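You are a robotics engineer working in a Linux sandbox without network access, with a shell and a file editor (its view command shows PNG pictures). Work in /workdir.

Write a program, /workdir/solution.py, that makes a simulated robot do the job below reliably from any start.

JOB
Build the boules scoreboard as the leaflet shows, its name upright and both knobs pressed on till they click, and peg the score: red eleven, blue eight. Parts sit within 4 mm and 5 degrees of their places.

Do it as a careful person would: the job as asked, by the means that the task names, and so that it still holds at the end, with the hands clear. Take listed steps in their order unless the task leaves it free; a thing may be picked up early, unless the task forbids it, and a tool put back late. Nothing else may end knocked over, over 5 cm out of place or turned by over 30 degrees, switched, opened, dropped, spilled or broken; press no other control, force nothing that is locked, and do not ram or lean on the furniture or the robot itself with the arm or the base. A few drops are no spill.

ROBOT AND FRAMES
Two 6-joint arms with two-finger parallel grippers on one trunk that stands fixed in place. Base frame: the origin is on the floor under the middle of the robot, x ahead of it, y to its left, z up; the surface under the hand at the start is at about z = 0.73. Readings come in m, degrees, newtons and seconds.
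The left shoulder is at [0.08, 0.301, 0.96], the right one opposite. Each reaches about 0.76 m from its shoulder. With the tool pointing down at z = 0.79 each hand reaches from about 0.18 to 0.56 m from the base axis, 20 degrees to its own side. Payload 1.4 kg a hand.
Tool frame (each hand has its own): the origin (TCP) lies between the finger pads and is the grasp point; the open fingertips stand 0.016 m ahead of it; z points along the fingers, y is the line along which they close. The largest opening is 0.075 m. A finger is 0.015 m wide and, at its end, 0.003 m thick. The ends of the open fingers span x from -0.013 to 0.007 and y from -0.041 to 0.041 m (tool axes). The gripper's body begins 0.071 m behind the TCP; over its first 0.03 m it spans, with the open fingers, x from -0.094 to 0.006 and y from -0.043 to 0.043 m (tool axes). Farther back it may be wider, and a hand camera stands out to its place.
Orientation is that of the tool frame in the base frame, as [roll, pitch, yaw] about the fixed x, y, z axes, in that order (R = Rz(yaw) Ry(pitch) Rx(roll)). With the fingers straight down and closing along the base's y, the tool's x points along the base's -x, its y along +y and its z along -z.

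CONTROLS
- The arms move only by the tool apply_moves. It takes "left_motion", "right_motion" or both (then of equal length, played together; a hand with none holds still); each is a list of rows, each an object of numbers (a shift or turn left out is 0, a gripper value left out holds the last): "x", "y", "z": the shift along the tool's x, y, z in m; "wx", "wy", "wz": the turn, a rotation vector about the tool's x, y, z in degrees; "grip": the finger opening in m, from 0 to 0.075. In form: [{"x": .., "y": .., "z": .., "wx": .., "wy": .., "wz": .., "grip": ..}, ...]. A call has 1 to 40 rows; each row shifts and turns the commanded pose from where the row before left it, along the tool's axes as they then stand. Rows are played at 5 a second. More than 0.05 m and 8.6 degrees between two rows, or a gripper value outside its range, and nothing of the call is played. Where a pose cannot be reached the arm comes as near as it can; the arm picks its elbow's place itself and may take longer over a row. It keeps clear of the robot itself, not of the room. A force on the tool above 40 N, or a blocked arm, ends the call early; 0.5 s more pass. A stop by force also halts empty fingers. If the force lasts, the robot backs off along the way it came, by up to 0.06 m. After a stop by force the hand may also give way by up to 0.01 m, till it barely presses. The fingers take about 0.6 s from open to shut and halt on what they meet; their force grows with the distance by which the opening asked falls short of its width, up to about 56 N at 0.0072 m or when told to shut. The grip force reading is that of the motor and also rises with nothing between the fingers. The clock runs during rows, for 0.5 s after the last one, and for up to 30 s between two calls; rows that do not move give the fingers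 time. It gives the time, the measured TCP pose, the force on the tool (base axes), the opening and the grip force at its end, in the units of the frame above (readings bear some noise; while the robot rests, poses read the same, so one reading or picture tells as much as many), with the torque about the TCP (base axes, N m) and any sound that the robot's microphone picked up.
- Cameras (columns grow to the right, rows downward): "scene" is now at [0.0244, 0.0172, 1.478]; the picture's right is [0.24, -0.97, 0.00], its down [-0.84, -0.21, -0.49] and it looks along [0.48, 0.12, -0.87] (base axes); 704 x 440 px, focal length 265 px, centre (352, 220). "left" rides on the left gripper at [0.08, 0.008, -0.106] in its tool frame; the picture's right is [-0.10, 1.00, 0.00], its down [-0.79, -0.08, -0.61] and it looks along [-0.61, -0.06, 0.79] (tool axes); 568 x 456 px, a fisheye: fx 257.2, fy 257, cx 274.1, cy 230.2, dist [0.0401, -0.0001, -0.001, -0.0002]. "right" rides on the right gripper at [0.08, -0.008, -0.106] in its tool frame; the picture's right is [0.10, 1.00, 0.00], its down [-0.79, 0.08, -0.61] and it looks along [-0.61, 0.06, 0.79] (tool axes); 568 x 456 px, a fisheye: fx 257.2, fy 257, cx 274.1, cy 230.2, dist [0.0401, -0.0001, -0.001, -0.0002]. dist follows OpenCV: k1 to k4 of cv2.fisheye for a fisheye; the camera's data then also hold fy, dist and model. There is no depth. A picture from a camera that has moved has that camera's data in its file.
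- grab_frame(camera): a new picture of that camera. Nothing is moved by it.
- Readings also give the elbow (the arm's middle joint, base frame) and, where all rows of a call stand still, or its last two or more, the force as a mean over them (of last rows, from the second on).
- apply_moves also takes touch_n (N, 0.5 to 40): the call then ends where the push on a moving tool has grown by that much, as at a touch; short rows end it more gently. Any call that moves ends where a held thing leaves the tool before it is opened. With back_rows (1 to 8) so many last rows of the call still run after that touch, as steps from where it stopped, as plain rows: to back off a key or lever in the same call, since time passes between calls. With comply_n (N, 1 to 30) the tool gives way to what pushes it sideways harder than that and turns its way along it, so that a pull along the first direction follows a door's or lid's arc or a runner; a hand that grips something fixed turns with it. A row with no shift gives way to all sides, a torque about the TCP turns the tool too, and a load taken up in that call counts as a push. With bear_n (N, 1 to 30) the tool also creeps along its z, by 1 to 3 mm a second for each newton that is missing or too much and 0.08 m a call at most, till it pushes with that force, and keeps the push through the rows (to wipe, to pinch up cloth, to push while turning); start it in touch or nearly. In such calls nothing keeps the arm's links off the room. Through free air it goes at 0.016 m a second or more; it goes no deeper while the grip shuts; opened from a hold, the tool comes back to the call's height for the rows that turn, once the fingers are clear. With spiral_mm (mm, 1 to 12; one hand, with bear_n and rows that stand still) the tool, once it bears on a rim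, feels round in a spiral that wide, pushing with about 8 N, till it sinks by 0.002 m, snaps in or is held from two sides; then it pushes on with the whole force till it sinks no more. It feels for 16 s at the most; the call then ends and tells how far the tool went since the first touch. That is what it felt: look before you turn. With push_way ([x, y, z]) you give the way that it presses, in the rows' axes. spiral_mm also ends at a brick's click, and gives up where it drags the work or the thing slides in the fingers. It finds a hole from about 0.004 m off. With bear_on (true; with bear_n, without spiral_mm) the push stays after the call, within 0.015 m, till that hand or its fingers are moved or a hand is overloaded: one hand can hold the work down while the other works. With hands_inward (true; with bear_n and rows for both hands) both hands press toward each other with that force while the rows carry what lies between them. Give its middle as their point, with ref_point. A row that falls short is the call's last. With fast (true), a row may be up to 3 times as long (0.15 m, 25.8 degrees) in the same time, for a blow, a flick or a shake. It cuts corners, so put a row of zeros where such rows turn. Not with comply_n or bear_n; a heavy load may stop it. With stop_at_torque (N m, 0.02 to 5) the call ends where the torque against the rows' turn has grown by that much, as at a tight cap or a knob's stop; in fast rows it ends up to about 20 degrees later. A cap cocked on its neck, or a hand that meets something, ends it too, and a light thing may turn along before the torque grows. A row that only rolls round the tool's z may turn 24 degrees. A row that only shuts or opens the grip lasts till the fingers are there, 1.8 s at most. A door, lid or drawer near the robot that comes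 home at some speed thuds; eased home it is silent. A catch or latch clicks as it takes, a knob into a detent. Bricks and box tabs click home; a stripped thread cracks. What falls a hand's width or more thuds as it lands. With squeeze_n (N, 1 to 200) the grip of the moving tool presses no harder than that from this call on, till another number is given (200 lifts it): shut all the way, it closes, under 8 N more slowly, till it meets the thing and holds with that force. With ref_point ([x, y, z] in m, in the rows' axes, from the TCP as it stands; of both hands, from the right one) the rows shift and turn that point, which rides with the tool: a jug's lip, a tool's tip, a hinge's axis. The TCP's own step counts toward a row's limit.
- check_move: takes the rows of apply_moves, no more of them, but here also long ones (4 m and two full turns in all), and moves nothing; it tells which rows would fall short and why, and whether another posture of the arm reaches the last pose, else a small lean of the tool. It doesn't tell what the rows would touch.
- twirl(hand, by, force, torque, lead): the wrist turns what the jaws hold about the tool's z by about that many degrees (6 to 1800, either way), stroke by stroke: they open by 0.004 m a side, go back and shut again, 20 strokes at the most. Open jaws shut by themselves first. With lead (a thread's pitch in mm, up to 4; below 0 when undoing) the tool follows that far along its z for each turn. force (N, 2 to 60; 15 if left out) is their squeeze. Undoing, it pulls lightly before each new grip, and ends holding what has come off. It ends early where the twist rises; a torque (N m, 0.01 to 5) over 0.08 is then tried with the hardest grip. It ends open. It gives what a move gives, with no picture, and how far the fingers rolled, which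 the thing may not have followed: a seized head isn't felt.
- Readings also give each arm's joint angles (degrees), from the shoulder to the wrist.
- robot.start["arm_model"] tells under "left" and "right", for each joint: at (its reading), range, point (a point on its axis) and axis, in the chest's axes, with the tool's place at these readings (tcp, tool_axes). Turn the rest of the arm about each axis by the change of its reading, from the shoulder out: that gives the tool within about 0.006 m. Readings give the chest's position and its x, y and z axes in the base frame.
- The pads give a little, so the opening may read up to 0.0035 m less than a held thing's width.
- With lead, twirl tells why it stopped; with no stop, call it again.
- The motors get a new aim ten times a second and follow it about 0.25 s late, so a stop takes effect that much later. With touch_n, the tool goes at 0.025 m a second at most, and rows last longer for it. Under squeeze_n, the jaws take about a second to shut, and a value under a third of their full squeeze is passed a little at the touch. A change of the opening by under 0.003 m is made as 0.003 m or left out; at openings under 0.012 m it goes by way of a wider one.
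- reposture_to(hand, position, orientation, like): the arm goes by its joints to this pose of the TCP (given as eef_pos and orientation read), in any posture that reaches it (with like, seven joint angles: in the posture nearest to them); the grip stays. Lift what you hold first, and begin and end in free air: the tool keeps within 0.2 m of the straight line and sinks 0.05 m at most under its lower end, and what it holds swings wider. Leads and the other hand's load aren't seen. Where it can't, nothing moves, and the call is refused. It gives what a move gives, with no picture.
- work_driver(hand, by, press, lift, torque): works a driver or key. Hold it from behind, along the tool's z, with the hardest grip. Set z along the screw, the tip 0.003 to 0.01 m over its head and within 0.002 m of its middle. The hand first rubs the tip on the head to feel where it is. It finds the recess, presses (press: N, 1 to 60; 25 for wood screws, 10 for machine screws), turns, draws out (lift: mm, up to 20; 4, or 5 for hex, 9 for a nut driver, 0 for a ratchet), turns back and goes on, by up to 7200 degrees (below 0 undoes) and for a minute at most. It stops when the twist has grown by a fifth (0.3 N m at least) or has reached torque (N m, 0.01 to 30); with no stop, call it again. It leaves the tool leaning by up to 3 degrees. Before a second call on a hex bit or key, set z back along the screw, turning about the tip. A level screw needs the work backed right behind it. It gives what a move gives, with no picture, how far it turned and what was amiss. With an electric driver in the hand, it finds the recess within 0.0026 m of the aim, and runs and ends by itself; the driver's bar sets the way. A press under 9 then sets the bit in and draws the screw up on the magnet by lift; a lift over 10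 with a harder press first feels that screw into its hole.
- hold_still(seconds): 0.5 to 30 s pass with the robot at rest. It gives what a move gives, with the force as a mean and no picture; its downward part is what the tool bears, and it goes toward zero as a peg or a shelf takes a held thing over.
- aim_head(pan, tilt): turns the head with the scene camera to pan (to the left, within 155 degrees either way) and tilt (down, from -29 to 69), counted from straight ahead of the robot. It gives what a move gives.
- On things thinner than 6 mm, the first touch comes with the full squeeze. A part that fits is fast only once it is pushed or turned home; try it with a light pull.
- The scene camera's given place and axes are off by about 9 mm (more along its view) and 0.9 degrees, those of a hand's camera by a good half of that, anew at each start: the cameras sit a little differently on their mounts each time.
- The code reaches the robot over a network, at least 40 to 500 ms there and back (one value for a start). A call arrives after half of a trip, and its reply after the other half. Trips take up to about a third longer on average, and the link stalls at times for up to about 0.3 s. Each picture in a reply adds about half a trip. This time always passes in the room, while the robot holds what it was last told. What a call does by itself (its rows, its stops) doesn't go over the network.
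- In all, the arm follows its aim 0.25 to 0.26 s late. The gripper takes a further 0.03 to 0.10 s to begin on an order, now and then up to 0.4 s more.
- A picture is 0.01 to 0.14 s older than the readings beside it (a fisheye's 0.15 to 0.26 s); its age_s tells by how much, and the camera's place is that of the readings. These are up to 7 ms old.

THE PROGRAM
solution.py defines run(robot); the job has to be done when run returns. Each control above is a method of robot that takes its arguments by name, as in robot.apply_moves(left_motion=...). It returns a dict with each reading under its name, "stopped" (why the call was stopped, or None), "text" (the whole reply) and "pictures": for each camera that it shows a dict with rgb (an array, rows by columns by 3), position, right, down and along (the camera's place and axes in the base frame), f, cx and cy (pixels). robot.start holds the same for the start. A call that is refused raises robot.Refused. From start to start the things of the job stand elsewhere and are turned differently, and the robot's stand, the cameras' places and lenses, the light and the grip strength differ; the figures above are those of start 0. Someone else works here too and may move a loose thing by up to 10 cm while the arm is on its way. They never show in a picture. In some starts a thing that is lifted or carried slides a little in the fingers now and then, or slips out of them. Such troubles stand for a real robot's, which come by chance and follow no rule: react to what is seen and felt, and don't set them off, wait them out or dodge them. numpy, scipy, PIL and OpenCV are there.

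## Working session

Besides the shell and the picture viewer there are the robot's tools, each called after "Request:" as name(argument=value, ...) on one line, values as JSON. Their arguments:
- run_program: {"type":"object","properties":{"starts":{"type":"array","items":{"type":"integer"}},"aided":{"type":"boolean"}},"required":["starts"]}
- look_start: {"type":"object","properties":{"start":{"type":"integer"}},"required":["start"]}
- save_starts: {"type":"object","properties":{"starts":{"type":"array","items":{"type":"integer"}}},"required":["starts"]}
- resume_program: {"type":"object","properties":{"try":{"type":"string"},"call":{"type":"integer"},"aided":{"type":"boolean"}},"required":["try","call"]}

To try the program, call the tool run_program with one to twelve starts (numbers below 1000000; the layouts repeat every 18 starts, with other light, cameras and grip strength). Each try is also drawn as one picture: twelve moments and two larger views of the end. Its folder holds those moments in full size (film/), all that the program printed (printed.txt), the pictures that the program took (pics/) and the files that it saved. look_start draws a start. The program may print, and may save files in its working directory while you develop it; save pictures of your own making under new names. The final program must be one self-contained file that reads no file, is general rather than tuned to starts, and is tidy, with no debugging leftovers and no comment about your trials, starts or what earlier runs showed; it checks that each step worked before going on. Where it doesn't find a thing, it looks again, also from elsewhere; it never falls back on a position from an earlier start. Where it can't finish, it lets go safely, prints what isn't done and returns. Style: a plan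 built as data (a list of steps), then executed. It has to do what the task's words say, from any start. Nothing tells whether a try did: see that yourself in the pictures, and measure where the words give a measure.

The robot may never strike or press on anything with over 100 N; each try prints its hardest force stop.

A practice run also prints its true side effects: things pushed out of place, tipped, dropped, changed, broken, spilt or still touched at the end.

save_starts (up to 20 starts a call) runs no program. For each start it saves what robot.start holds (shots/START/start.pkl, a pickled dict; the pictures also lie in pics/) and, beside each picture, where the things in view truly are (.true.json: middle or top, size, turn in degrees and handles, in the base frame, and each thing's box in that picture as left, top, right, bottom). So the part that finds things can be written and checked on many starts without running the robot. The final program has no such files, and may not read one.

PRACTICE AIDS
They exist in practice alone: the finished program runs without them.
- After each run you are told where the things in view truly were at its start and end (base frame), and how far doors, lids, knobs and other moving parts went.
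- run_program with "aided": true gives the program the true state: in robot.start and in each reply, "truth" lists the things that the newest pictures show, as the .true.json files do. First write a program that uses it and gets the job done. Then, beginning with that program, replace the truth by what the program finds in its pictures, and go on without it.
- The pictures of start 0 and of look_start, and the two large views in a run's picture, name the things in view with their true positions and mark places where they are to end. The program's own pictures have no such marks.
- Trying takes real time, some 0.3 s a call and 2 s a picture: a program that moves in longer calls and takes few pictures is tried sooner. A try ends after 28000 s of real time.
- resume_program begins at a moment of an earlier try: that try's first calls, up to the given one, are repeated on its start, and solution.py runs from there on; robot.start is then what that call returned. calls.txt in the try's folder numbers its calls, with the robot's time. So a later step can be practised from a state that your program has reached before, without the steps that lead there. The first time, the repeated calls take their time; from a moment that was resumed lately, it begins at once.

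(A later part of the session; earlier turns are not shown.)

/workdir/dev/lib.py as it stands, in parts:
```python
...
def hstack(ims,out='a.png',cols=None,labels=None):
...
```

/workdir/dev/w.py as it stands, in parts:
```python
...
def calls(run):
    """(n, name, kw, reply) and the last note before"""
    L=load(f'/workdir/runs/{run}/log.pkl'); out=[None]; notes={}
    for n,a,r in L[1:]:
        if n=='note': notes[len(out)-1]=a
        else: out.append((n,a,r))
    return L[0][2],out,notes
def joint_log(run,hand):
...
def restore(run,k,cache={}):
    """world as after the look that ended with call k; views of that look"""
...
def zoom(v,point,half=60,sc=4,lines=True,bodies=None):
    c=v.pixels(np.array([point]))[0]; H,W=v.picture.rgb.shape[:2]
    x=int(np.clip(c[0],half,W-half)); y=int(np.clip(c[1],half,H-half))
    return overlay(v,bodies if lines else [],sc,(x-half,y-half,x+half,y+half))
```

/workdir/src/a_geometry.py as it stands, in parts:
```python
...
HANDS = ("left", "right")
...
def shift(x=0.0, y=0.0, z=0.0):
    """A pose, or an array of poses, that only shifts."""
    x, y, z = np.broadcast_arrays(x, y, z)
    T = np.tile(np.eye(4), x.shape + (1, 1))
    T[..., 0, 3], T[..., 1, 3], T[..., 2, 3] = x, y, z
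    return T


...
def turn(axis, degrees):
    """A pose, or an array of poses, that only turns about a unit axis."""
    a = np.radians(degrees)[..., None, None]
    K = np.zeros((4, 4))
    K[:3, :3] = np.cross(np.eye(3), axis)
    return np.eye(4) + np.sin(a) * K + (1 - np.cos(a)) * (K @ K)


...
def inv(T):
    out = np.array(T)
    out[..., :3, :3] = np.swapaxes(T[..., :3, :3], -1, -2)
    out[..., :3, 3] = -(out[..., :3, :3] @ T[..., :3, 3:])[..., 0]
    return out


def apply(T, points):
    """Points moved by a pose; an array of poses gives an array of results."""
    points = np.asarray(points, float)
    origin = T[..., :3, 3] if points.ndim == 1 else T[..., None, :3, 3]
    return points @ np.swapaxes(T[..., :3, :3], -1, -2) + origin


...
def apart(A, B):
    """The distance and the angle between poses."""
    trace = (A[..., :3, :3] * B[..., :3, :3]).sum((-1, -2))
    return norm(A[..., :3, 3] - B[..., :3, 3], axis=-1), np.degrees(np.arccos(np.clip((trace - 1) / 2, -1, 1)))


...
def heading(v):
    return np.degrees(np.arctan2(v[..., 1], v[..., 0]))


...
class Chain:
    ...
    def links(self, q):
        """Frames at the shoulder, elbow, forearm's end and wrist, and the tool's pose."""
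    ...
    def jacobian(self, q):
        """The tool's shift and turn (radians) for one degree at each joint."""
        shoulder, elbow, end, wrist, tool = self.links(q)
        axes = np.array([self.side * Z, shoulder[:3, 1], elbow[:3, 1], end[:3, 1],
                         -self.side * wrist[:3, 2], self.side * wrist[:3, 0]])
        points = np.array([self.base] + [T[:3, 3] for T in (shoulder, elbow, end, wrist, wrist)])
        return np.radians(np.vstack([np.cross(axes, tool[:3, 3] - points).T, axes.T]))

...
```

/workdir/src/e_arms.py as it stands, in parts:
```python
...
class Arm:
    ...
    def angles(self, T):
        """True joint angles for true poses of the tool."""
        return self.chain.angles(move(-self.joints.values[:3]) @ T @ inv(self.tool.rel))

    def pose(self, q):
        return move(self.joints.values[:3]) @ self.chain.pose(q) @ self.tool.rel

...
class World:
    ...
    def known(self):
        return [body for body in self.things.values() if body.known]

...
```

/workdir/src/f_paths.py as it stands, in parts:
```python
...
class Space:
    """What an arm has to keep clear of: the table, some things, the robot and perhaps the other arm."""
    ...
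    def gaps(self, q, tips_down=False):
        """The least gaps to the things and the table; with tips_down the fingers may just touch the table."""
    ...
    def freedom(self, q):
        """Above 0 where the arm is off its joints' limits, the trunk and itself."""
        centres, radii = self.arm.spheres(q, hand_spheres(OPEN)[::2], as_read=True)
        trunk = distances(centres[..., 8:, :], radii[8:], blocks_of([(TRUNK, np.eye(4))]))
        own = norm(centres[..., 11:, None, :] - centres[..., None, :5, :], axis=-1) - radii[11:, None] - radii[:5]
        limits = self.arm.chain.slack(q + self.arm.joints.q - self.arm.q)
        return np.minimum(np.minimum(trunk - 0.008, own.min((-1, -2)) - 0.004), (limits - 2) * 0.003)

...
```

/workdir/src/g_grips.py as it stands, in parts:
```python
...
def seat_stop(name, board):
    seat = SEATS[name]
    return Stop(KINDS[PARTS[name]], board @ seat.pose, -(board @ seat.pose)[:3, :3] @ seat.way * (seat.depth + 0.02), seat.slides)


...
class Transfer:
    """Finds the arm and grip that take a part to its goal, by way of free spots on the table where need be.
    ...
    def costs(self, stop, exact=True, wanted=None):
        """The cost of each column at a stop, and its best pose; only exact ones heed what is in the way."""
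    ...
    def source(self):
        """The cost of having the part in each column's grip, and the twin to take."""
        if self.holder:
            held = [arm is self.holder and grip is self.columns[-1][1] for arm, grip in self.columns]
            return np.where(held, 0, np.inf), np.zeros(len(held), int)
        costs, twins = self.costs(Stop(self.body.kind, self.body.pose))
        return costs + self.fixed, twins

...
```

```bash
cd /workdir; cat > dev/tr <<'E'
#!/bin/bash
# tr run from to ; L=1 keeps the fit lists
awk -v a=${2:-0} -v b=${3:-99999} '($1+0>=a && $1+0<=b)' /workdir/runs/$1/trace.txt | grep -v 'joints allow' | sed -E 's/^ *([0-9]+) +[0-9]+ +[0-9]+ +/\1 /; s/\[ +/[/g; s/([0-9.]) +/\1 /g; s/ +\]/]/g; s/-0\. /0 /g; s/\. / /g; s/\.\]/]/g' | if [ -z "$L" ]; then sed -E 's/ [a-z]{3,4} [0-9!/]+//g; s/ trim .*//'; else cat; fi | cut -c1-${W:-200}
E
dev/tr 011_start2 | grep -v search | awk '/insert/{f=1} /release/{f=0} f' | grep -v 'observe\|enter'
```

```text
91 insert 
98 look left,right red post off [-4.72 -0.66 41.29] rot [-0.5 0.42 0.27]
99 settle 1 miss [-1 -0.1 -0.2].18
102 look left,right red post off [2.94 -0.08 25.94] rot [0.18 -0.06 0.06]
107 settle 5 miss [0 0.6 -0.9].20
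108 glide miss [0.6 0.4 2.5].3 tip [-1.1 0.1 18.6] rot [0.1 0.3 0.1]
109.7 N r 1.8 tip [0.5 -1.8 17.3] rot [0 -0.3 0.1]
110.7 N r 1.8 tip [0 -1.8 16.2] rot [0 0.2 0.2]
111.7 N r 1.8 tip [0.4 -0.2 15] rot [-0.3 -0.5 0.4]
112 glide miss [0.1 0.5 2.2].4 tip [-0.2 -0.8 11] rot [-0.3 -0.1 0.3]
113 glide miss [-0.5 0.6 1.6].3 tip [-0.2 -0.9 0.6] rot [-0.1 0.2 0.2]
116 look left,right red post off [-0.35 -0.3 1] rot [-0.04 0.31 0.09]
117 relax tip [-0.3 -0.4 1.1] rot [-0.1 0.3 0.1]
137 insert 
144 look left,right blue post off [-1.03 -2.14 39.32] rot [-0.19 0.47 -0.48]
145 settle 1 miss [-0.6 -0.8 0.4].25
148 look left,right blue post off [1.77 0.55 26.17] rot [0.05 -0.02 -0.24]
153 settle 5 miss [1.6 -0.1 1.2].33
154 glide miss [0.5 -0.1 1.6].1 tip [-0.5 0.4 17.6] rot [0.1 0.1 0]
155.8 N r 1.8 tip [0.1 -0.2 17.7] rot [0.2 0.3 0.1]
156.8 N r 2.8 tip [0.4 0.4 17.4] rot [-0.4 -0.4 0.1]
157.8 N r 3.8 tip [1.3 -0.7 15.1] rot [-0.3 0.1 0]
158.8 N r 1.8 tip [1.1 -0.4 12.9] rot [-0.2 -0.1 0.1]
159 glide miss [-0.7 0.2 0.8].4 tip [0.7 -1 3.4] rot [-0.3 -0.2 0.1]
160 glide miss [-0.4 0.7 1].4 tip [0.5 -0.8 0] rot [0.1 -0.3 -0.2]
163 look left,right blue post off [0.13 -0.32 0.52] rot [0.02 -0.15 -0.23]
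164 relax tip [0.5 -0.2 0.5] rot [0 -0.3 -0.2]
189 insert 
196 look left,right slate off [3.37 3.25 186.13] rot [0.57 0.02 -0.31]
198 settle 2 miss [0.6 1.2 0.8].30
201 look left,right slate off [-1.12 -1.33 174.09] rot [0 0.07 0.22]
206 settle 5 miss [-0.4 0 -0].23
207 glide miss [0.1 0 -2].2 tip [0 -0.4 161] rot [-0.2 0 -0.2]
208 glide miss [0.5 -0.5 -0.8].4 tip [0.4 -0.3 152.2] rot [-0.3 -0.2 -0.2]
209 glide miss [0.4 0.2 -1.9].3 tip [-0.2 -0.8 130.3] rot [-0.3 -0.1 -0.1]
210 glide miss [0.1 0 -2].3 tip [0.2 -0.6 108.3] rot [-0.2 -0.1 -0.1]
211 glide miss [0.1 0.2 -1].2 tip [-0.1 -0.6 87.3] rot [-0.2 0 0.1]
212 glide miss [0.1 0.1 0.4].1 tip [-0.4 0.1 67.7] rot [0 0.1 -0]
213 glide miss [-0.8 0.2 1.1].3 tip [0.2 0 48.8] rot [0.2 0.2 0.1]
214 glide miss [-0.9 0.7 2.1].2 tip [-0.1 -0.7 30.9] rot [0.1 0.2 -0]
215 glide miss [-0.6 0.3 2.8].3 tip [-0.2 0.1 13.7] rot [0.2 0.2 -0]
216 glide miss [-0.9 0.5 2.7].4 tip [0 0 11.7] rot [0.3 0.2 -0]
217 glide miss [-0.9 0.6 2.1].3 tip [-0.1 -0.3 11.1] rot [0.2 0.2 -0.1]
218.8 N r 2.8 tip [2.2 0.3 8.5] rot [-0.1 -0.2 -0.2]
221 look left,right slate off [0.94 -0.24 7.71] rot [-0.24 -0.03 -0.13]
246 insert 
253 look left,right name bar off [1.97 0.58 56.83] rot [0.47 0.21 -0.26]
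255 settle 2 miss [0 -0.6 0.1].29
258 look left,right name bar off [0.16 0.36 42] rot [0.17 0.23 -0.03]
263 settle 5 miss [-0.2 -1 -1.1].23
264 glide miss [0.1 -0.4 -0].2 tip [0.1 0.4 32] rot [-0.1 -0.1 0.1]
265.0 N r 1.8 tip [1.4 0.7 29] rot [-0.2 -0.4 -0.1]
266 glide miss [0.3 0.2 -1.4].3 tip [-0.4 -0.2 17.5] rot [-0.3 0.1 0.1]
267 glide miss [0.5 -0.4 1.7].2 tip [-0.3 0.6 0.7] rot [0.1 0.2 0]
270 look left,right name bar off [-0.3 0.96 0.39] rot [0.14 0.26 -0.08]
271 relax tip [0.1 1 0.6] rot [0.1 0.2 -0.1]
298 insert 
304 look left,right first knob off [-4.24 -19.24 35.69] rot [3.68 -2.71 5.89]
306 settle 2 miss [-1.2 -1.3 0.3].20
309 look left,right first knob off [4.75 7.37 19.38] rot [-2.28 1.76 -0.66]
314 settle 5 miss [-1.3 0 1.3].13
315 glide miss [0.1 -0.4 3.8].2 tip [0.1 0.4 11.9] rot [0.1 0.1 -0.1]
316.8 N r 1.8 tip [1.1 -1.3 8.7] rot [-0.4 -0.3 -0.3]
317.8 N r 1.8 tip [1.3 -1.7 7.8] rot [-0.4 -0.4 -0.2]
318.8 N r 2.8 tip [-0.5 0.9 9.3] rot [-0.1 -0.1 0.2]
319.8 N r 3.8 tip [2.1 2 9.8] rot [-0.4 -0.2 0.1]
320.8 N r 4.8 tip [-0.6 1.6 8.6] rot [-0.4 -0.3 -0.2]
321.8 N r 1.8 tip [1.1 -1.4 4.3] rot [-0.5 -0.4 -0.1]
322 glide miss [1.3 -0.9 3].3 tip [-0.7 1.5 2] rot [0.2 0.2 -0.1]
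323 glide miss [1.7 -0.9 2.7].5 tip [-1.1 1.8 1.8] rot [0.4 0.2 -0.2]
324.8 N r 2.8 tip [0 -0.1 1.6] rot [0.1 0.3 -0.1]
327 look left,right first knob off [0.24 0.15 1.65] rot [0.11 0.27 -0.3]
327 press 
328 push tip [0.2 0 0.9] rot [-0.1 0 -0.2] F [-7.8, 2.0, -1.0] lead [0 1.2 0.6 1.6 0.1 0.2]
329 push tip [0.4 0 0.4] rot [-0.1 0 -0.2] F [3.3, -1.1, 8.5] lead [-0.1 2.7 1.3 3.6 0.2 0.2]
330 push tip [0.8 -0.4 -0.7] rot [-0.3 -0.3 -0.1] F [-2.3, -0.9, 10.4] lead [0 3.7 2.8 4.9 0.3 0.2]
331 push tip [2 -1.3 -1.8] rot [-0.4 -0.4 0] F [1.5, -0.4, 16.0] lead [-0.1 5.2 3.6 6.6 0.2 0]
332 REPLY None ['heard: snap']
332 push tip [2.3 -1.3 -3.5] rot [-0.4 -0.6 -0] F [-0.6, 1.0, 17.8] lead [0 6.4 4.5 8.5 0.4 0.1]
333 push tip [3.8 -2.5 -6.3] rot [-0.6 -0.8 -0] F [0.1, -0.6, 22.0] lead [0 7.9 5.1 10.3 0.5 0]
334 push tip [4.6 -2.9 -11] rot [-1 -1.3 -0.1] F [-1.7, 0.4, 25.4] lead [0 8.8 6.5 11.6 0.6 0.1]
335 REPLY stopped in (left hand): the arm was blocked; the commanded pose is now the measured one ['stops so far: 1', 'stopped in (left hand): the arm was blocked; the commanded pose is now the measur
335 ! play Trouble('stopped in (left hand): the arm was blocked; the commanded pose is now the measured one')
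335 ! press Trouble('stopped in (left hand): the arm was blocked; the commanded pose is now the measured one')
335 ! insert Trouble('stopped in (left hand): the arm was blocked; the commanded pose is now the measured one')
335 ! bring Trouble('stopped in (left hand): the arm was blocked; the commanded pose is now the measured one')
```

```bash
cd /workdir; L=1 dev/tr 011_start12 20 62 | grep -v search | cut -c1-170; dev/tr 011_start6 180 200
```

```text
21 look left foot 81 nbar 88 leaf 60 fpeg 62
22 settle 1 miss [0.2 0.2 0.3] deg 0.03 trim [0 0 0 -0.1 0 0]
24 look left foot 82 nbar 91 leaf 59 fpeg 49
26 settle 2 miss [0 -0.6 0.6] deg 0.18 trim [0 0 -0.2 -0.1 0.1 0.1]
27 glide miss [2.5 0.1 2.8] deg 0.5 
28 fingers 0.0 -> 67.6 force 55
29 glide miss [-0.5 1.3 -4.3] deg 0.7 
29 settle 0 miss [-0.5 1.3 -4.3] deg 0.66 trim [0 0 -0.2 -0.1 0.1 0.1]
31 look left foot 85 nbar 89 leaf 61 fpeg 57 
31 put left 
34 look left foot 88 nbar 82 leaf 56 fpeg 57 
38 settle 4 miss [-1.3 0.2 -1.5] deg 0.40 trim [-0.2 -0.2 0.1 -0.2 0.1 -0]
39 glide miss [1.4 -0.4 5.2] deg 0.4 
40 relax 
40 release left
41 fingers 74.6 -> 75.0 force 0
42 glide miss [-0.6 2.1 -4.2] deg 0.7 
44 look left foot 79 nbar 77 leaf 59 fpeg 57
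44 take foot left grip [61 -18 27] z[0 0 -1]
45 fingers 74.8 -> 75.0 force 0
48 look left foot 83 nbar 82 leaf 58 fpeg 65
49 settle 1 miss [-0.5 -0.3 0.7] deg 0.11 trim [-0.1 0.1 0 -0.1 0 0]
51 look left foot 80 nbar 89 leaf 64 fpeg 56
54 settle 3 miss [0.4 0.3 0.3] deg 0.13 trim [0.1 -0.1 0 -0.1 0 0.1]
55 glide miss [0.8 -0.2 3.9] deg 0.2 
56 fingers 0.0 -> 67.6 force 55
57 glide miss [-0.7 0.7 -4.9] deg 0.4 
57 settle 0 miss [-0.7 0.7 -4.9] deg 0.43 trim [0.1 -0.1 0 -0.1 0 0.1]
59 look left foot 84 nbar 87 leaf 66 fpeg 59 
59 put left 
62 look left foot 84 nbar 80 leaf 61 fpeg 64 
180 glide miss [0.6 0.8 0.3].1 tip [-0.7 0 131.9] rot [0 -0.1 0.1]
181 glide miss [1 0.8 0.4].5 tip [-0.2 -0.1 112.3] rot [-0.2 -0.4 0]
182 glide miss [0.6 0.7 -0.1].4 tip [0 -0.3 92.2] rot [-0.2 -0.4 -0.1]
183 glide miss [0.4 0 2.8].3 tip [0.4 0.2 75] rot [-0.1 -0.3 0]
184 glide miss [0.7 1.3 4.9].3 tip [-2.1 -0.1 60] rot [0 0.3 0.1]
185 glide miss [1.3 1.2 5.9].3 tip [-2.4 0.7 45.9] rot [0.1 0.3 -0.1]
186 glide miss [1.1 1.3 7.5].4 tip [-2.7 0.7 33.4] rot [0.2 0.4 0.1]
187 glide miss [1.3 0.5 4.8].3 tip [-1.8 1.1 23.8] rot [0.1 0.3 -0.1]
188 glide miss [1.1 1 4].4 tip [-2.1 1 23] rot [0.2 0.3 0.1]
189.6 N r 2.8 tip [1.6 1.1 23.6] rot [0.2 -0.6 0.3]
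190.6 N r 3.8 tip [-0.8 0.4 24.4] rot [0.2 -0.3 0]
191.6 N r 4.8 tip [-0.4 0.1 22.7] rot [-0.4 -0.4 0.7]
192 glide miss [1.1 0.8 -1.1].4 tip [-0.6 0 17.9] rot [-0.2 -0.2 0.2]
195 look left,right slate off [0.36 -0.1 16.86] rot [-0.1 -0.38 0.22]
195 release right
196 REPLY None ["right hand out of reach, approached as far as the arm can: (row 1: the arm can't take that pose from this posture; short by 0.0 m.0 degrees)"]
196 ! play Trouble('out of reach')
196 ! fingers Trouble('out of reach')
196 ! release Trouble('out of reach')
196 ! insert Trouble('out of reach')
196 ! bring Trouble('out of reach')
```

```bash
cd /workdir; cat > dev/tr <<'E'
#!/bin/bash
# tr run from to ; L=1 keeps the fit lists
awk -v a=${2:-0} -v b=${3:-99999} '($1+0>=a && $1+0<=b)' /workdir/runs/$1/trace.txt | grep -v 'joints allow' | sed -E 's/^ *([0-9]+) +[0-9]+ +[0-9]+ +/\1 /; s/\[ +/[/g; s/([0-9.]) +/\1 /g; s/ +\]/]/g; s/-0\. /0 /g; s/\. / /g; s/\.\]/]/g; s/glide miss/gl/; s/settle ([0-9]) miss/se\1/' | if [ -z "$L" ]; then sed -E '/ look /s/ [a-z]{4} [0-9!/]+//g; s/ trim .*//'; else cat; fi | cut -c1-${W:-200}
E
L=1 dev/tr 011_start2 275 310; grep REPLY runs/011_start6/trace.txt | cut -c1-600; cd dev; python - <<'E'
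from w import *
st,C,N=calls('011_start2'); print(C[335][2]['text'][:700]); print(C[332][2]['text'][:300])
ims=[]
for k in (304,309):
    w,V=restore('011_start2',k); p=w.things['first knob'].pose[:3,3]
    ims+=[zoom(V[0],p,70,3),zoom(V[1],p,70,3,False),zoom(V[1],p,70,3)]
hstack(ims,cols=3)
E
```

```text
276 search first knob False 
276 look left,right foot 84/45 rpos 85 bpos 68/89 hold 69 nbar 76/77 leaf 59/30 fkno 43/14
276 bring first knob
276 take first knob left grip [0 -2 20] z[0 0.5 -0.87]
279 fingers 46.0 -> 46.2 force 0
282 look left foot 80 rpos 50 bpos 88 hold 89 leaf 59 chal 52 fkno 44 skno 44
286 se4 [1.2 0.2 0.8] deg 0.51 trim [-0.1 0.3 -0.4 0.1 0 -0.1]
288 search first knob False 
288 look left foot 77 rpos 94 hold 94 leaf 56 fkno 40 skno 46
293 se5 [0.2 0.1 0.7] deg 0.12 trim [-0.2 0.3 -0.6 0.3 0.1 0]
294 gl [-0.5 -1.6 4.4] deg 0.4 
295 fingers 0.0 -> 27.2 force 57
296 gl [-0.7 1 -5] deg 0.6 
296 se0 [-0.7 1 -5] deg 0.57 trim [-0.2 0.3 -0.6 0.3 0.1 0]
298 look left foot 70 rpos 89! hold 88 leaf 59 fkno 42 
298 insert 
299 observe right   
304 look left,right foot 67/42 rpos 20/72 bpos 72 hold 81 nbar 47!/90 slat 20 leaf 63 jack 56 chal 55 fkno 71/22 first knob off [-4.24 -19.24 35.69] rot [3.68 -2.71 5.89]
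306 se2 [-1.2 -1.3 0.3] deg 0.20 trim [0 0.7 -0.9 0.4 0 0.1]
309 look left,right foot 72/58 rpos 77/85 bpos 67/84 hold 67 nbar 83/89 leaf 60 jack 68 chal 80 fkno 65/55 first knob off [4.75 7.37 19.38] rot [-2.28 1.76 -0.66]
 196  596  884       REPLY None ["right hand out of reach, approached as far as the arm can: row 1 (row 1: the arm can't take that pose from this posture; short by 0.0 m and 4.0 degrees)"]
clock: 916.3
left_eef_pos: [0.5326, 0.2113, 0.9667]
left_orientation: [177.6, 29.5, 162.4]
left_force: [-2.1, 1.0, 2.6]
left_moment: [-0.04, -0.05, 0.03]
left_finger_gap: 0.0272
left_gripper_force: 57.4
left_joint angles: [10.9, 29.0, 0.0, 73.3, 48.1, 89.1, -5.8]
left_elbow: [0.2051, 0.2721, 1.191]
right_eef_pos: [0.463, 0.1167, 1.0417]
right_orientation: [-110.5, 19.5, -24.0]
right_force: [-0.8, -0.3, -0.3]
right_moment: [0.01, 0.01, 0.02]
right_finger_gap: 0.0751
right_gripper_force: 0.1
right_joint angles: [41.6, 21.2, 0.0, 97.9, -6.7, 60.4, -80.8]
right_elbow: [0.1458, -0.2231, 1.2061]
left joints allow a turn about the tool's z of: [110.0, -120.0]
chest position: [0.0002, -0.0, 0.96]
ch
clock: 911.1
left_eef_pos: [0.5283, 0.2122, 0.9639]
left_orientation: [177.6, 27.1, 162.4]
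left_force: [-0.6, 1.0, 17.8]
left_moment: [-0.25, -0.15, 0.01]
left_finger_gap: 0.0272
left_gripper_force: 57.3
left_joint angles: [11.0, 30.4, 0.0, 71.2, 51.3, 89.4, -5.9]
left_elbow: [0.2109, 0.271, 1.188]
```

View /workdir/pics/a.png

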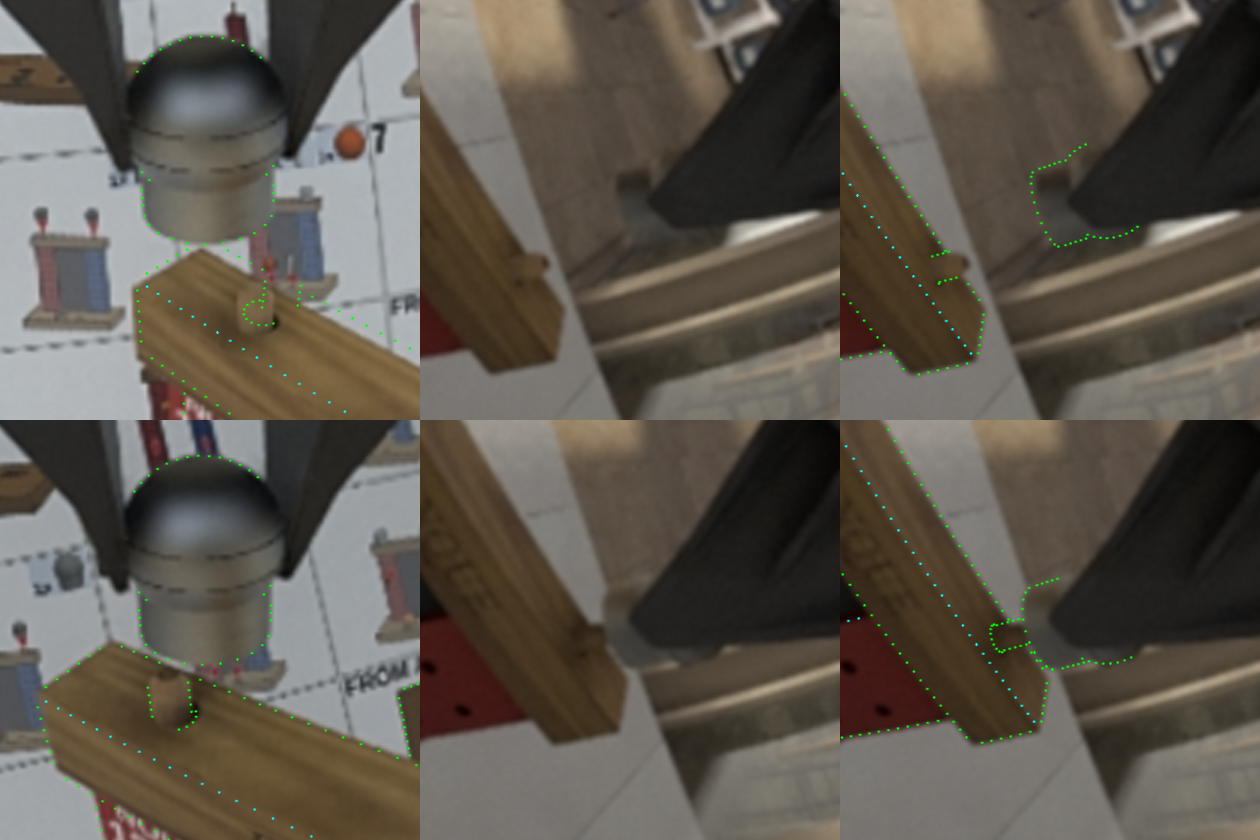

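```bash
cd /workdir/dev; cat > fr.py <<'E'
from w import *
import sys
from an2 import plot
rows=[]
for run in sys.argv[1:]:
    st,C,N=calls(run); ks=sorted(N)
    for hand in HANDS:
        ch,L=joint_log(run,hand); prev=None
        for k,r in L.items():
            if r['rows']>=4 and prev is not None and C[k][2][hand+'_gripper_force']<3 and not C[k][2]['stopped']:
                P=np.array(r['path']); d=np.diff(np.vstack([prev['order'],P]),axis=0)
                J=np.degrees(ch.jacobian(r['q'])); sh,el,en,wr,T=ch.links(r['q'])
                # gravity torques: upper 1.5 kg, fore 1 kg, wrist .7, hand .9
                pts=[(apply(sh,(0,0,.13)),1.5,1),(apply(el,(.12,0,0)),1.0,2),(apply(en,(.04,0,.03)),.6,3),(apply(T,(-.035,0,-.13)),.9,5)]
                tau=np.zeros(6)
                for p,m,last in pts: tau[:last+1]+=(9.8*m*(J[2]+np.cross(J[3:].T,p-T[:3,3])[:,2]))[:last+1]
                for i in range(6):
                    s=np.sign(d[-3:,i])
                    if abs(s.sum())==3 and abs(r['q'][i]-prev['q'][i])>1.5 and (np.sign(d[-len(d)//2:,i])==s[0]).all():
                        rows.append((i,s[0],tau[i],(r['order']-r['q'])[i],abs(r['q'][i]-prev['q'][i]),sys.argv.index(run)*2+(hand=='left'),np.abs(d[-2:,i]).sum()))
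            prev=r
D=np.array(rows); pickle.dump(D,open('/tmp/fr.pkl','wb'))
for i in range(6):
    d=D[D[:,0]==i]; A=np.c_[np.ones(len(d)),d[:,2],d[:,1],d[:,1]*abs(d[:,2])]
    if i==0: A=A[:,[0,2]]
    x=np.linalg.lstsq(A,d[:,3],rcond=None)[0]; res=d[:,3]-A@x
    print(i,len(d),x.round(3),'sd %.2f'%res.std(),'tau',np.percentile(d[:,2],[5,50,95]).round(1),'per arm fr',[round(float(np.mean((res*d[:,1])[d[:,5]==a])),2) for a in np.unique(d[:,5])], 'small/large move',np.round([np.mean((res*d[:,1])[m]) for m in (d[:,4]<8,d[:,4]>=8)],2))
E
python fr.py 011_start2 011_start6 011_start9 011_start12; sed -n 1,21p an2.py | cut -c1-200
```

```text
0 98 [0.03  0.205] sd 0.31 tau [0. 0. 0.] per arm fr [0.18, -0.0, -0.09, 0.13, 0.2, -0.3, -0.15, 0.03] small/large move [-0.08  0.02]
1 92 [-0.212 -0.003  0.013  0.072] sd 0.39 tau [-12.1  -7.4  -2.9] per arm fr [0.03, 0.1, 0.0, 0.04, -0.17, -0.03, -0.3, 0.16] small/large move [-0.05  0.03]
2 89 [ 0.083  0.034  0.477 -0.039] sd 0.44 tau [-5.7 -5.1 -3.1] per arm fr [0.06, 0.08, -0.0, -0.02, -0.17, -0.12, 0.16, 0.19] small/large move [-0.03  0.02]
3 114 [-0.002  0.007  0.366 -0.071] sd 0.34 tau [-1.1 -0.4  0.2] per arm fr [0.1, -0.02, 0.01, -0.03, -0.04, -0.09, 0.16, 0.05] small/large move [ 0.01 -0.  ]
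4 58 [0.026 0.984 0.187 0.723] sd 0.20 tau [-0.2 -0.   0.1] per arm fr [-0.0, -0.08, -0.01, -0.08, 0.02, 0.07, 0.22, 0.03] small/large move [-0.05  0.03]
5 82 [ 0.011  8.605  0.288 -7.605] sd 0.25 tau [-0.1 -0.   0. ] per arm fr [-0.19, -0.0, -0.08, 0.16, 0.1, 0.2, -0.0, -0.04] small/large move [ 0.01 -0.  ]
from w import *
def plot(panels,cols,out='a.png',W=400,H=260):
    ims=[]
    for title,series in panels:
        im=Image.new('RGB',(W,H),'white'); d=ImageDraw.Draw(im)
        P=np.vstack([np.c_[x,y] for x,y,_ in series]); lo,hi=P.min(0),P.max(0)+1e-6
        f=lambda x,y:(30+(x-lo[0])/(hi[0]-lo[0])*(W-40),H-15-(y-lo[1])/(hi[1]-lo[1])*(H-30))
        for t in np.linspace(lo[1],hi[1],5): d.line([f(lo[0],t),f(hi[0],t)],fill=(225,225,225)); d.text((0,f(0,t)[1]-5),'%.2f'%t,fill='black')
        for x,y,c in series:
            pts=[f(a,b) for a,b in zip(x,y)]; d.line(pts,fill=c)
            for u,v in pts: d.ellipse([u-1,v-1,u+1,v+1],fill=c)
        d.text((40,0),title+' x %.1f..%.1f'%(lo[0],hi[0]),fill='black'); ims.append(im)
    hstack(ims,out,cols)
if __name__=='__main__':
    P=[]
    for run,h in (('010_start6','left'),('010_start12','left'),('010_start12','right')):
        ch,J=joint_log(run,h); notes=calls(run)[2]; S=np.array([1,1,-1,-1,1,1.])
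        get=lambda tag:(np.array([J[k]['order'] for k in J if k in notes and notes[k][0]==tag])*S,np.array([J[k]['q'] for k in J if k in notes and notes[k][0]==tag])*S)
        o,q=get('A'); o2,q2=get('Ah')
        for j in range(6): P.append((f'{run} {h} j{j}',[(o[:,j]-o[0,j],q[:,j]-o[0,j],'red'),(o2[:,j]-o[0,j],q2[:,j]-o[0,j],'blue')]))
    plot(P,6,W=300,H=280)
```

```bash
cd /workdir; for r in 011_start9 011_start6; do dev/tr $r | grep -v search | awk '/insert/{f=1} /release/{f=0} f' | grep -v 'observe\|enter\|relax\|insert\| se[0-9]' | sed -E 's/gl \[[^]]*\] deg [0-9.]*/gl/; s/left,right//; s/ rot .*\] F/ F/' | awk '!/ gl tip .* [0-9][0-9][0-9]?(\.[0-9])?\] rot/ || !(p ~ / gl /) {print} {p=$0}' | cut -c1-110; done; grep -o 'heard[^]]*' runs/011*/trace.txt
```

```text
66 look  red post off [-0.71 -0.43 41.27] rot [-0.48 0.57 -0.8]
70 look  red post off [0.72 0.01 26.21] rot [0.04 -0.06 0.03]
76 gl tip [0.2 -0.1 17.7] rot [0 0 -0.2]
77 stir 0.4 N r 1.8 tip [0.5 0.5 16.7] rot [-0.3 -0.2 -0]
78 stir 0.4 N r 1.8 tip [1 0.3 16.1] rot [-0.2 -0.1 -0.3]
79 stir 0.4 N r 2.8 tip [1.1 -0.7 12.2] rot [-0.8 -0.3 -0.1]
80 gl tip [-0.5 -0.1 3.8] rot [-0.1 0 0.1]
81 gl tip [1.5 0 0.5] rot [-0.1 -0.1 -0.3]
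84 look  red post off [0.15 0.6 1.18] rot [-0.09 0.06 -0.51]
112 look  blue post off [-1.4 0.26 36.54] rot [-0.06 0.44 -1.04]
116 look  blue post off [0.38 -0.04 25.05] rot [0.05 0.23 -0.24]
122 gl tip [-1.1 0.6 18.1] rot [0.3 0.1 0.1]
123 stir 0.4 N r 1.8 tip [-1.1 -0.5 18.1] rot [0.4 0.1 0.1]
124 stir 0.4 N r 2.8 tip [1.1 0.3 17.5] rot [-0.3 -0.1 0.1]
125 stir 0.4 N r 3.8 tip [1.7 2.4 18.7] rot [0.3 0.1 0.4]
126 stir 0.4 N r 4.8 tip [-2.5 -3.2 18.2] rot [-0.2 0.1 -0.3]
127 gl tip [-3.1 -1.3 31.5] rot [-0.3 0.2 0.3]
131 look  blue post off [-3.49 -0.94 32.2] rot [-0.23 0.37 0.41]
135 look  blue post off [-0.5 -0.57 24.86] rot [-0.21 -0.01 0.31]
140 gl tip [-0.3 0.2 18.2] rot [0.1 0 0]
141 stir 0.4 N r 1.8 tip [-1.6 -0.3 17.4] rot [-0.1 -0.2 -0.2]
142 stir 0.4 N r 2.8 tip [-0.3 0.4 17.3] rot [-0.3 -0.2 0.5]
143 stir 0.4 N r 3.8 tip [-0.5 -1.4 15.1] rot [-0.5 0.1 -0.5]
144 stir 0.4 N r 1.8 tip [-0.4 -1.6 14.5] rot [-0.4 0.1 -0.5]
145 stir 0.4 N r 2.8 tip [-0.4 -1.6 13.2] rot [-0.6 0.1 -0.4]
146 gl tip [0.4 3.6 10.6] rot [0.9 0.1 -0.3]
148 stir 0.4 N r 2.8 tip [0 1.8 10.2] rot [0.3 0.3 -0.5]
149 stir 0.4 N r 3.8 tip [0.9 -0.1 10] rot [0.3 0.3 -0.5]
150 stir 0.4 N r 4.8 tip [1.7 0.3 9] rot [-0.2 -0.2 -0.4]
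151 gl tip [1.4 -14 12.5] rot [-3.6 -0.1 -0.4]
155 look  blue post off [-1.48 -1.03 11.13] rot [-4.14 -0.17 -0.9]
160 look  blue post off [0.53 5.16 25.57] rot [-0.06 0.12 -0.2]
166 gl tip [-2.6 1.4 18.5] rot [0.4 0 0.6]
167 stir 0.4 N r 1.8 tip [-1.1 -0.5 16.8] rot [-0.3 0 0]
168 stir 0.4 N r 1.8 tip [0.8 -0.4 16.8] rot [-0.1 -0.2 0.3]
169 stir 0.4 N r 2.8 tip [1.7 -0.8 16.4] rot [-0.2 -0.2 0.3]
170 stir 0.4 N r 3.8 tip [0.8 -2.3 14] rot [-0.5 0 -0.5]
171 gl tip [1 -1.1 9.1] rot [-0.1 -0.3 -0.2]
172 gl tip [1.1 -0.3 1.9] rot [0.2 -0.2 -0.3]
173 gl tip [1.3 -0.2 1.9] rot [0.2 -0.2 -0.4]
174 stir 0.4 N r 2.8 tip [0.5 -0.8 1.7] rot [0.1 -0.1 -0.5]
177 look  blue post off [0.33 -2.28 2.22] rot [-0.77 0.85 0.08]
204 look  slate off [-0.49 -3.26 184.32] rot [0.69 -0.16 -0.65]
210 look  slate off [0.06 0.74 170.16] rot [0.14 -0.34 0.28]
211 gl tip [0.7 -0.3 161] rot [-0.2 -0.3 0.1]
220 gl tip [0 0.4 2.1] rot [-0.1 0.3 -0]
221 gl tip [-0.3 0.4 2.5] rot [0.1 0.3 -0.1]
222 stir 0.9 N r 2.8 tip [0.7 -0.1 2.5] rot [-0.1 0 -0.1]
225 look  slate off [0.47 -1.14 2.63] rot [-0.44 0.2 0.9]
256 look  name bar off [1.01 1.83 47.54] rot [0.11 -0.64 -1.65]
263 look  name bar off [0.9 -2.22 40.74] rot [-0.01 -0.09 0.65]
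269 gl tip [0.1 -0.2 32.8] rot [0.1 0.3 -0.1]
270 stir 0.5 N r 1.8 tip [1.3 -1 30.9] rot [0 -0.4 -0.1]
271 gl tip [0.4 -1 25.3] rot [0 0.1 -0.1]
273 gl tip [-0.9 0.6 2] rot [0.2 0.4 -0.2]
274 gl tip [-0.9 -0.1 2] rot [0.2 0.4 0.1]
275 stir 0.5 N r 2.8 tip [-0.4 1 1.3] rot [0 -0.5 0.5]
278 look  name bar off [0.1 0.55 1.07] rot [-0.22 -0.06 0.74]
307 look  first knob off [-2.77 -1.91 33.17] rot [0.22 1.43 0.42]
313 look  first knob off [-0.73 1.42 17.56] rot [0.01 0.63 -0.15]
319 gl tip [-1 0 11.2] rot [0 0.3 0]
320 stir 0.8 N r 1.8 tip [1.2 0 8.6] rot [0 -0.4 0.3]
321 stir 0.8 N r 1.8 tip [-0.4 0.7 8.4] rot [0.1 -0.2 0.1]
322 stir 0.8 N r 2.8 tip [0.9 -0.5 4.8] rot [0 -0.5 -0.2]
323 gl tip [-1.1 0 1.2] rot [0.1 0.2 0.1]
324 gl tip [-1.3 0.1 1.3] rot [0 0.5 0]
325 stir 0.8 N r 2.8 tip [-0.1 0.9 1.4] rot [-0.1 0.2 0.1]
328 look  first knob off [-0.31 -0.25 1.67] rot [0.09 0.36 0.37]
328 press 
329 push tip [0.7 -0.4 0.8] F [-2.7, -2.4, 1.2] lead [0 0.7 0.7 1.9 0.2 0.2]
330 push tip [1.1 -0.7 -0] F [2.9, 1.6, 7.7] lead [0.1 1.9 2.2 3 0.3 0.2]
331 push tip [1.8 -1.5 -1.3] F [2.9, 1.4, 11.4] lead [0 3.2 3.2 4.5 0.3 0.1]
332 push tip [2.7 -1.7 -3] F [-1.2, -0.8, 14.6] lead [0.1 4.7 3.9 6.2 0.5 0.1]
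333 REPLY None ['heard: snap']
333 push tip [3.4 -1.8 -5.1] F [-0.7, -0.7, 17.9] lead [0.1 6 4.9 7.7 0.6 0.1]
334 push tip [4.7 -2.1 -7.6] F [-1.8, -1.9, 22.2] lead [0.1 6.9 6.7 8.3 0.8 0.1]
335 push tip [5.1 -3.5 -13.5] F [0.8, -0.1, 25.5] lead [-0.1 8.2 7.1 10.4 0.8 0]
336 REPLY stopped in row 4 (right hand): the arm was blocked; the commanded pose is now the measured one ['sto
336 ! play Trouble('stopped in row 4 (right hand): the arm was blocked; the commanded pose is now the measured
336 ! press Trouble('stopped in row 4 (right hand): the arm was blocked; the commanded pose is now the measure
336 ! bring Trouble('stopped in row 4 (right hand): the arm was blocked; the commanded pose is now the measure
69 look  red post off [-2.83 -0.06 41.49] rot [0.06 0.21 0.13]
73 look  red post off [2.58 0.79 25.83] rot [-0.18 -0.07 -0.35]
79 gl tip [0.2 0 16.4] rot [0.2 0 -0]
80 stir 0.5 N r 1.8 tip [-0.1 -0.9 13.9] rot [-0.5 0 -0.1]
81 gl tip [0.6 -0.9 4.4] rot [-0.3 -0.1 -0.1]
82 gl tip [0.2 -0.5 -0.4] rot [-0.1 0 -0.1]
85 look  red post off [-0.26 0.23 0.24] rot [-0.03 -0.01 0.08]
117 look  blue post off [-1.7 1.46 38.36] rot [-0.38 0.2 -0.52]
124 look  blue post off [-0.34 -0.18 24.17] rot [-0.28 0.16 -0.38]
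130 gl tip [0.1 0.9 18.3] rot [0.3 -0.3 0.1]
131 stir 0.5 N r 1.8 tip [0.5 -1 16.8] rot [-0.4 0 0.1]
132 stir 0.5 N r 1.8 tip [1 -1.4 14.3] rot [-0.5 0.2 0]
133 gl tip [0.6 -0.6 5.6] rot [-0.3 0.3 -0.1]
134 gl tip [0.2 -0.7 -0] rot [-0.2 0.1 -0]
137 look  blue post off [0.36 -0.07 0.44] rot [-0.19 0.24 -0.24]
165 look  slate off [-1.7 -0.92 185.91] rot [-0.25 0.23 1.05]
173 look  slate off [1.01 2.16 169.85] rot [0.34 -0.37 -0.76]
177 gl tip [0.4 -0.6 163.5] rot [-0.1 -0.2 0.2]
178 stir 0.6 N r 1.8 tip [2.6 -1.9 160.6] rot [-0.1 -0.6 -0.5]
179 gl tip [-1.5 -0.8 151.7] rot [0 0 0]
189 stir 0.6 N r 2.8 tip [1.6 1.1 23.6] rot [0.2 -0.6 0.3]
190 stir 0.6 N r 3.8 tip [-0.8 0.4 24.4] rot [0.2 -0.3 0]
191 stir 0.6 N r 4.8 tip [-0.4 0.1 22.7] rot [-0.4 -0.4 0.7]
192 gl tip [-0.6 0 17.9] rot [-0.2 -0.2 0.2]
195 look  slate off [0.36 -0.1 16.86] rot [-0.1 -0.38 0.22]
196 ! bring Trouble('out of reach')
runs/011_start2/trace.txt:heard: snap'
runs/011_start9/trace.txt:heard: snap'
```

```bash
cd /workdir/dev; python - <<'E'
from w import *
for run,hand,ks in (('011_start6','right',(190,191,192)),('011_start2','left',(333,334,335)),('011_start9','right',(334,335,336))):
    ch,L=joint_log(run,hand)
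    for k in ks:
        r=L[k]; o=r['path'][-1]; print(k,o.round(1),r['q'].round(1),np.round(apart(ch.pose(o),ch.pose(L[k-1]['q'] if k-1 in L else r['q'])),3))
print(ch.low,ch.high)
st,C,N=calls('011_start12')
print([l for l in open('/workdir/runs/011_start12/trace.txt') if 'site' in l])
for k in sorted(N)[3:]:
    P=N[k][2]['things']['foot']; print(k,P[0][:3,3].round(3),round(heading(P[0][:3,0])),P[2],end=' | ')
P=N[k][2]['things']['leaflet'][0]; print(P[:3,3],heading(P[:3,0]))
E
```

```text
190 [ 37.7  27.6  88.6  23.1  73.1 -17.6] [ 37.6  27.6  90.   23.9  73.7 -17.6] [0.016 2.477]
191 [ 36.6  26.8  89.2  23.   71.9 -18.8] [ 36.9  28.1  89.6  24.3  72.5 -18.2] [0.018 3.193]
192 [ 37.5  26.5  90.3  20.9  73.3 -17.4] [ 37.3  28.   90.9  22.6  73.1 -17.6] [0.018 3.958]
333 [10.9 38.1 77.1 61.2 89.8 -5.8] [10.9 30.1 72.  51.  89.3 -5.9] [ 0.116 23.63 ]
334 [10.9 39.4 78.7 62.5 89.9 -5.8] [11.  30.6 72.3 50.9 89.3 -6. ] [ 0.133 27.488]
335 [10.9 40.7 80.8 63.3 89.9 -5.9] [10.9 29.  73.3 48.1 89.1 -5.9] [ 0.151 31.073]
334 [37.9 44.7 66.6 62.  90.4 -5.8] [37.8 37.8 59.9 53.7 89.6 -5.9] [ 0.118 22.635]
335 [37.9 46.  68.3 63.1 90.4 -5.8] [38.  37.8 61.1 52.6 89.7 -5.8] [ 0.137 25.996]
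336 [38.  47.3 70.8 63.3 90.5 -5.8] [37.8 36.  62.1 50.3 89.8 -5.9] [ 0.156 29.809]
[-148.  -88.    2.  -88.    2. -118.] [173. 118. 175.  88. 178. 118.]
['  16   46  169   site [0.48 0.2 ] -59.99999999999999\n', '  16   46  169  clear_site\n']
21 [0.43  0.214 0.73 ] -70 None | 24 [0.43  0.214 0.73 ] -70 None | 31 [0.432 0.211 0.745] -69 hand | 34 [0.409 0.192 0.759] -63 hand | 44 [0.41  0.192 0.73 ] -63 None | 48 [0.41  0.192 0.73 ] -63 None | 51 [0.41  0.192 0.73 ] -63 None | 59 [0.411 0.189 0.745] -63 hand | 62 [0.415 0.206 0.754] -66 hand | 69 [0.412 0.209 0.73 ] -66 None | 73 [0.412 0.209 0.73 ] -66 None | 76 [0.412 0.209 0.73 ] -66 None | 83 [0.415 0.207 0.745] -66 hand | 86 [0.401 0.188 0.755] -75 hand | 93 [0.4  0.19 0.73] -75 None | 97 [0.4  0.19 0.73] -75 None | 100 [0.4  0.19 0.73] -75 None | 107 [0.4   0.187 0.745] -76 hand | 110 [0.385 0.152 0.757] -83 hand | 117 [0.383 0.153 0.73 ] -83 None | [0.5885 0.2729 0.7301] -76.51883653439734
```

```bash
cd /workdir/dev; python - <<'E'
from w import *
st,C,N=calls('011_start6')
for k in (192,193,196):
    print(k,C[k][0],{a:(b[-1] if isinstance(b,list) else b) for a,b in C[k][1].items()}); r=C[k][2]
    print({n:r[n] for n in r if n.startswith(('right','left')) and ('pos' in n or 'angles' in n or 'gap' in n or 'orient' in n)})
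print(C[196][2]['text'][-420:])
E
grep -c "out of reach" ../runs/0{09,10,11}*/trace.txt
```

```text
192 apply_moves {'right_motion': {'x': 0.0008617408763573753, 'y': 0.000243309652142365, 'z': 0.0004946986164491851, 'wx': 0.20686245148498875, 'wy': -0.09989938986410872, 'wz': 0.04668119112345122}}
{'left_eef_pos': [0.4129, 0.1669, 0.9638], 'left_orientation': [-145.6, 24.1, -172.3], 'left_finger_gap': 0.0616, 'left_joint angles': [7.4, 4.7, 0.0, 111.4, 31.9, 62.8, 15.5], 'right_eef_pos': [0.4376, 0.0323, 0.9152], 'right_orientation': [177.8, 41.4, -120.0], 'right_finger_gap': 0.0055, 'right_joint angles': [37.3, 28.0, 0.0, 90.9, 22.7, 73.1, -17.6]}
193 hold_still {'seconds': 0.5}
{'left_eef_pos': [0.4129, 0.1669, 0.9638], 'left_orientation': [-145.6, 24.1, -172.3], 'left_finger_gap': 0.0616, 'left_joint angles': [7.4, 4.7, 0.0, 111.4, 31.9, 62.8, 15.5], 'right_eef_pos': [0.4376, 0.0322, 0.9152], 'right_orientation': [177.8, 41.4, -120.0], 'right_finger_gap': 0.0055, 'right_joint angles': [37.3, 28.0, 0.0, 91.0, 22.7, 73.1, -17.6]}
196 apply_moves {'right_motion': {'x': 0.0, 'y': 0.0, 'z': 5.551115123125783e-17, 'wx': 0.0, 'wy': 0.0, 'wz': 0.0, 'grip': 0.0215}}
{'left_eef_pos': [0.413, 0.1668, 0.9638], 'left_orientation': [-145.6, 24.1, -172.3], 'left_finger_gap': 0.0616, 'left_joint angles': [7.4, 4.7, 0.0, 111.4, 31.9, 62.8, 15.5], 'right_eef_pos': [0.4373, 0.0311, 0.913], 'right_orientation': [177.6, 41.0, -120.1], 'right_finger_gap': 0.0217, 'right_joint angles': [37.2, 28.2, 0.0, 91.0, 22.8, 73.0, -17.8]}
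.2, 0.0, 91.0, 22.8, 73.0, -17.8]
right_elbow: [0.1751, -0.2131, 1.1931]
right hand out of reach, approached as far as the arm can: row 1 (row 1: the arm can't take that pose from this posture; short by 0.0 m and 4.0 degrees)
right joints allow a turn about the tool's z of: [140.0, -100.0]
chest position: [-0.0001, 0.0, 0.96]
chest axes: [[1.0, 0.0, 0.0], [0.0, 1.0, 0.0], [0.0, 0.0, 1.0]]
head pan, tilt: [-2.5, 67.4]
../runs/009_start12/trace.txt:0
../runs/009_start6/trace.txt:0
../runs/011_start12/trace.txt:0
../runs/011_start2/trace.txt:0
../runs/011_start6/trace.txt:6
../runs/011_start9/trace.txt:0grep: ../runs/010*/trace.txt: No such file or directory
```

```bash
cd /workdir/dev; cat > t.py <<'E'
from w import *
site=shift(.48,.2,.73)@turn(Z,-60)
for k in (24,31,59):
    w,V=restore('011_start12',k); a=w.arms[0]; foot=w.things['foot']
    print('leaf',w.things['leaflet'].pose[:3,3],heading(w.things['leaflet'].pose[:3,0]))
    a.tool.parent=a.jitter; T=a.tool.rel; a.tool.rel=np.eye(4)
    if k>24: foot.rel=inv(T)@foot.pose; foot.parent=a.tool; a.load=foot
    t=Transfer(w.arms,foot,w.known()); s=t.source()[0]; c=t.costs(seat_stop('foot',site))[0]
    print(k,np.isfinite(s).sum(),np.isfinite(c).sum(),(s+c).min(),c.min())
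    if k>24:
        q=a.angles(site@inv(foot.rel)); sp=Space(a,t.gap,t.things); print(q,sp.gaps(q[None]),sp.freedom(q[None]))
        for th in t.things: 
            g=Space(a,t.gap,[th]).gaps(q[None])
            if g<0.012: print(th.name,g)
E
python t.py
```

```text
leaf [0.5918 0.2732 0.7301] -76.96322553692397
24 63 43 0.39942060836918886 0.18171868055566037
leaf [0.5918 0.2729 0.7302] -76.70025632719722
31 1 43 inf 0.18171868055566037
[ 25.3323  76.8853  33.2968  76.2564  94.5629 -34.2557] [0.012] [0.0192]
red post [0.012]
blue post [0.012]
holder [0.012]
name bar [0.012]
slate [0.012]
leaflet [0.012]
jack [0.012]
chalk [0.012]
first knob [0.012]
second knob [0.012]
first peg [0.012]
second peg [0.012]
leaf [0.5909 0.2732 0.7301] -76.82941236123672
59 1 43 inf 0.18171868055566037
[ 25.3123  76.7742  33.2306  76.753   94.7786 -34.3421] [0.0137] [0.0178]
```

```bash
cd /workdir/dev; ./tr 011_start12 14 20 | grep -v search; cat > t.py <<'E'
from w import *
site=shift(.48,.2,.73)@turn(Z,-60)
w,V=restore('011_start12',24); a=w.arms[0]; foot=w.things['foot']
a.tool.parent=a.jitter; T=a.tool.rel; a.tool.rel=np.eye(4); print(a.q-a.joints.q)
t=Transfer(w.arms,foot,w.known()); s=t.source()[0]; c=t.costs(seat_stop('foot',site))[0]
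for k in np.argsort(s+c)[:30:3]:
    arm,g=t.columns[k]; print(arm.hand,g.pose[:3,3]*1e3,g.pose[:3,2].round(2),g.pose[:3,0].round(1),s[k].round(2),c[k].round(2),arm.angles(site@g.pose).round())
print(inv(foot.pose)@T)
E
python t.py
```

```text
16 look left,right
16 site [0.48 0.2] -59.99999999999999
16 clear_site
16 bring foot
16 take foot left grip [61 -18 27] z[0 0 -1]
18 fingers 74.8 -> 75.0 force 0
[-0.6721  0.056  -0.7944  1.702  -0.7361 -1.4619]
left [ 61.  -18.1  26.6] [ 0.  0. -1.] [-1.  0.  0.] 0.22 0.18 [ 24.  65.  57.  59.  90. -36.]
left [ 60.9281 -18.1     26.2476] [ 0.09  0.   -1.  ] [-1.   0.  -0.1] 0.7 0.24 [ 23.  60.  66.  50.  87. -37.]
left [-68.8976  40.1     26.9448] [-0.09  0.   -1.  ] [-1.   0.   0.1] 0.79 0.32 [  9.  55.  77.  51.  94. -51.]
left [-68.7656 -18.1     27.2794] [-0.17  0.   -0.98] [-1.   0.   0.2] 1.24 0.34 [ 15.  50.  88.  49.  97. -44.]
left [60.8871 40.1    25.8902] [ 0.17  0.   -0.98] [-1.   0.  -0.2] 1.22 0.47 [ 16.  66.  53.  53.  83. -43.]
left [-68.6049 -18.1     27.6012] [-0.26  0.   -0.97] [-1.   0.   0.3] 1.71 0.38 [ 17.  54.  83.  54. 100. -42.]
left [60.9281 40.1    26.2476] [ 0.09  0.   -1.  ] [-1.   0.  -0.1] 0.73 1.47 [ 18.  72.  42.  63.  87. -42.]
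left [ 60.8992 -18.1     25.1716] [ 0.34  0.   -0.94] [-0.9  0.  -0.3] 2.17 0.42 [ 19.  49.  87.  28.  77. -39.]
left [-69.1008 -18.1     25.1716] [ 0.34  0.   -0.94] [-0.9  0.  -0.3] 2.32 0.55 [  6.  35. 114.  19.  74. -53.]
left [ 60.9522 -18.1     24.8158] [ 0.42  0.   -0.91] [-0.9  0.  -0.4] 2.67 0.49 [ 18.  47.  93.  21.  74. -39.]
[[-1.      0.0018  0.0002  0.0611]
 [ 0.0018  1.      0.0008 -0.0182]
 [-0.0002  0.0008 -1.      0.0545]
 [ 0.      0.      0.      1.    ]]
```

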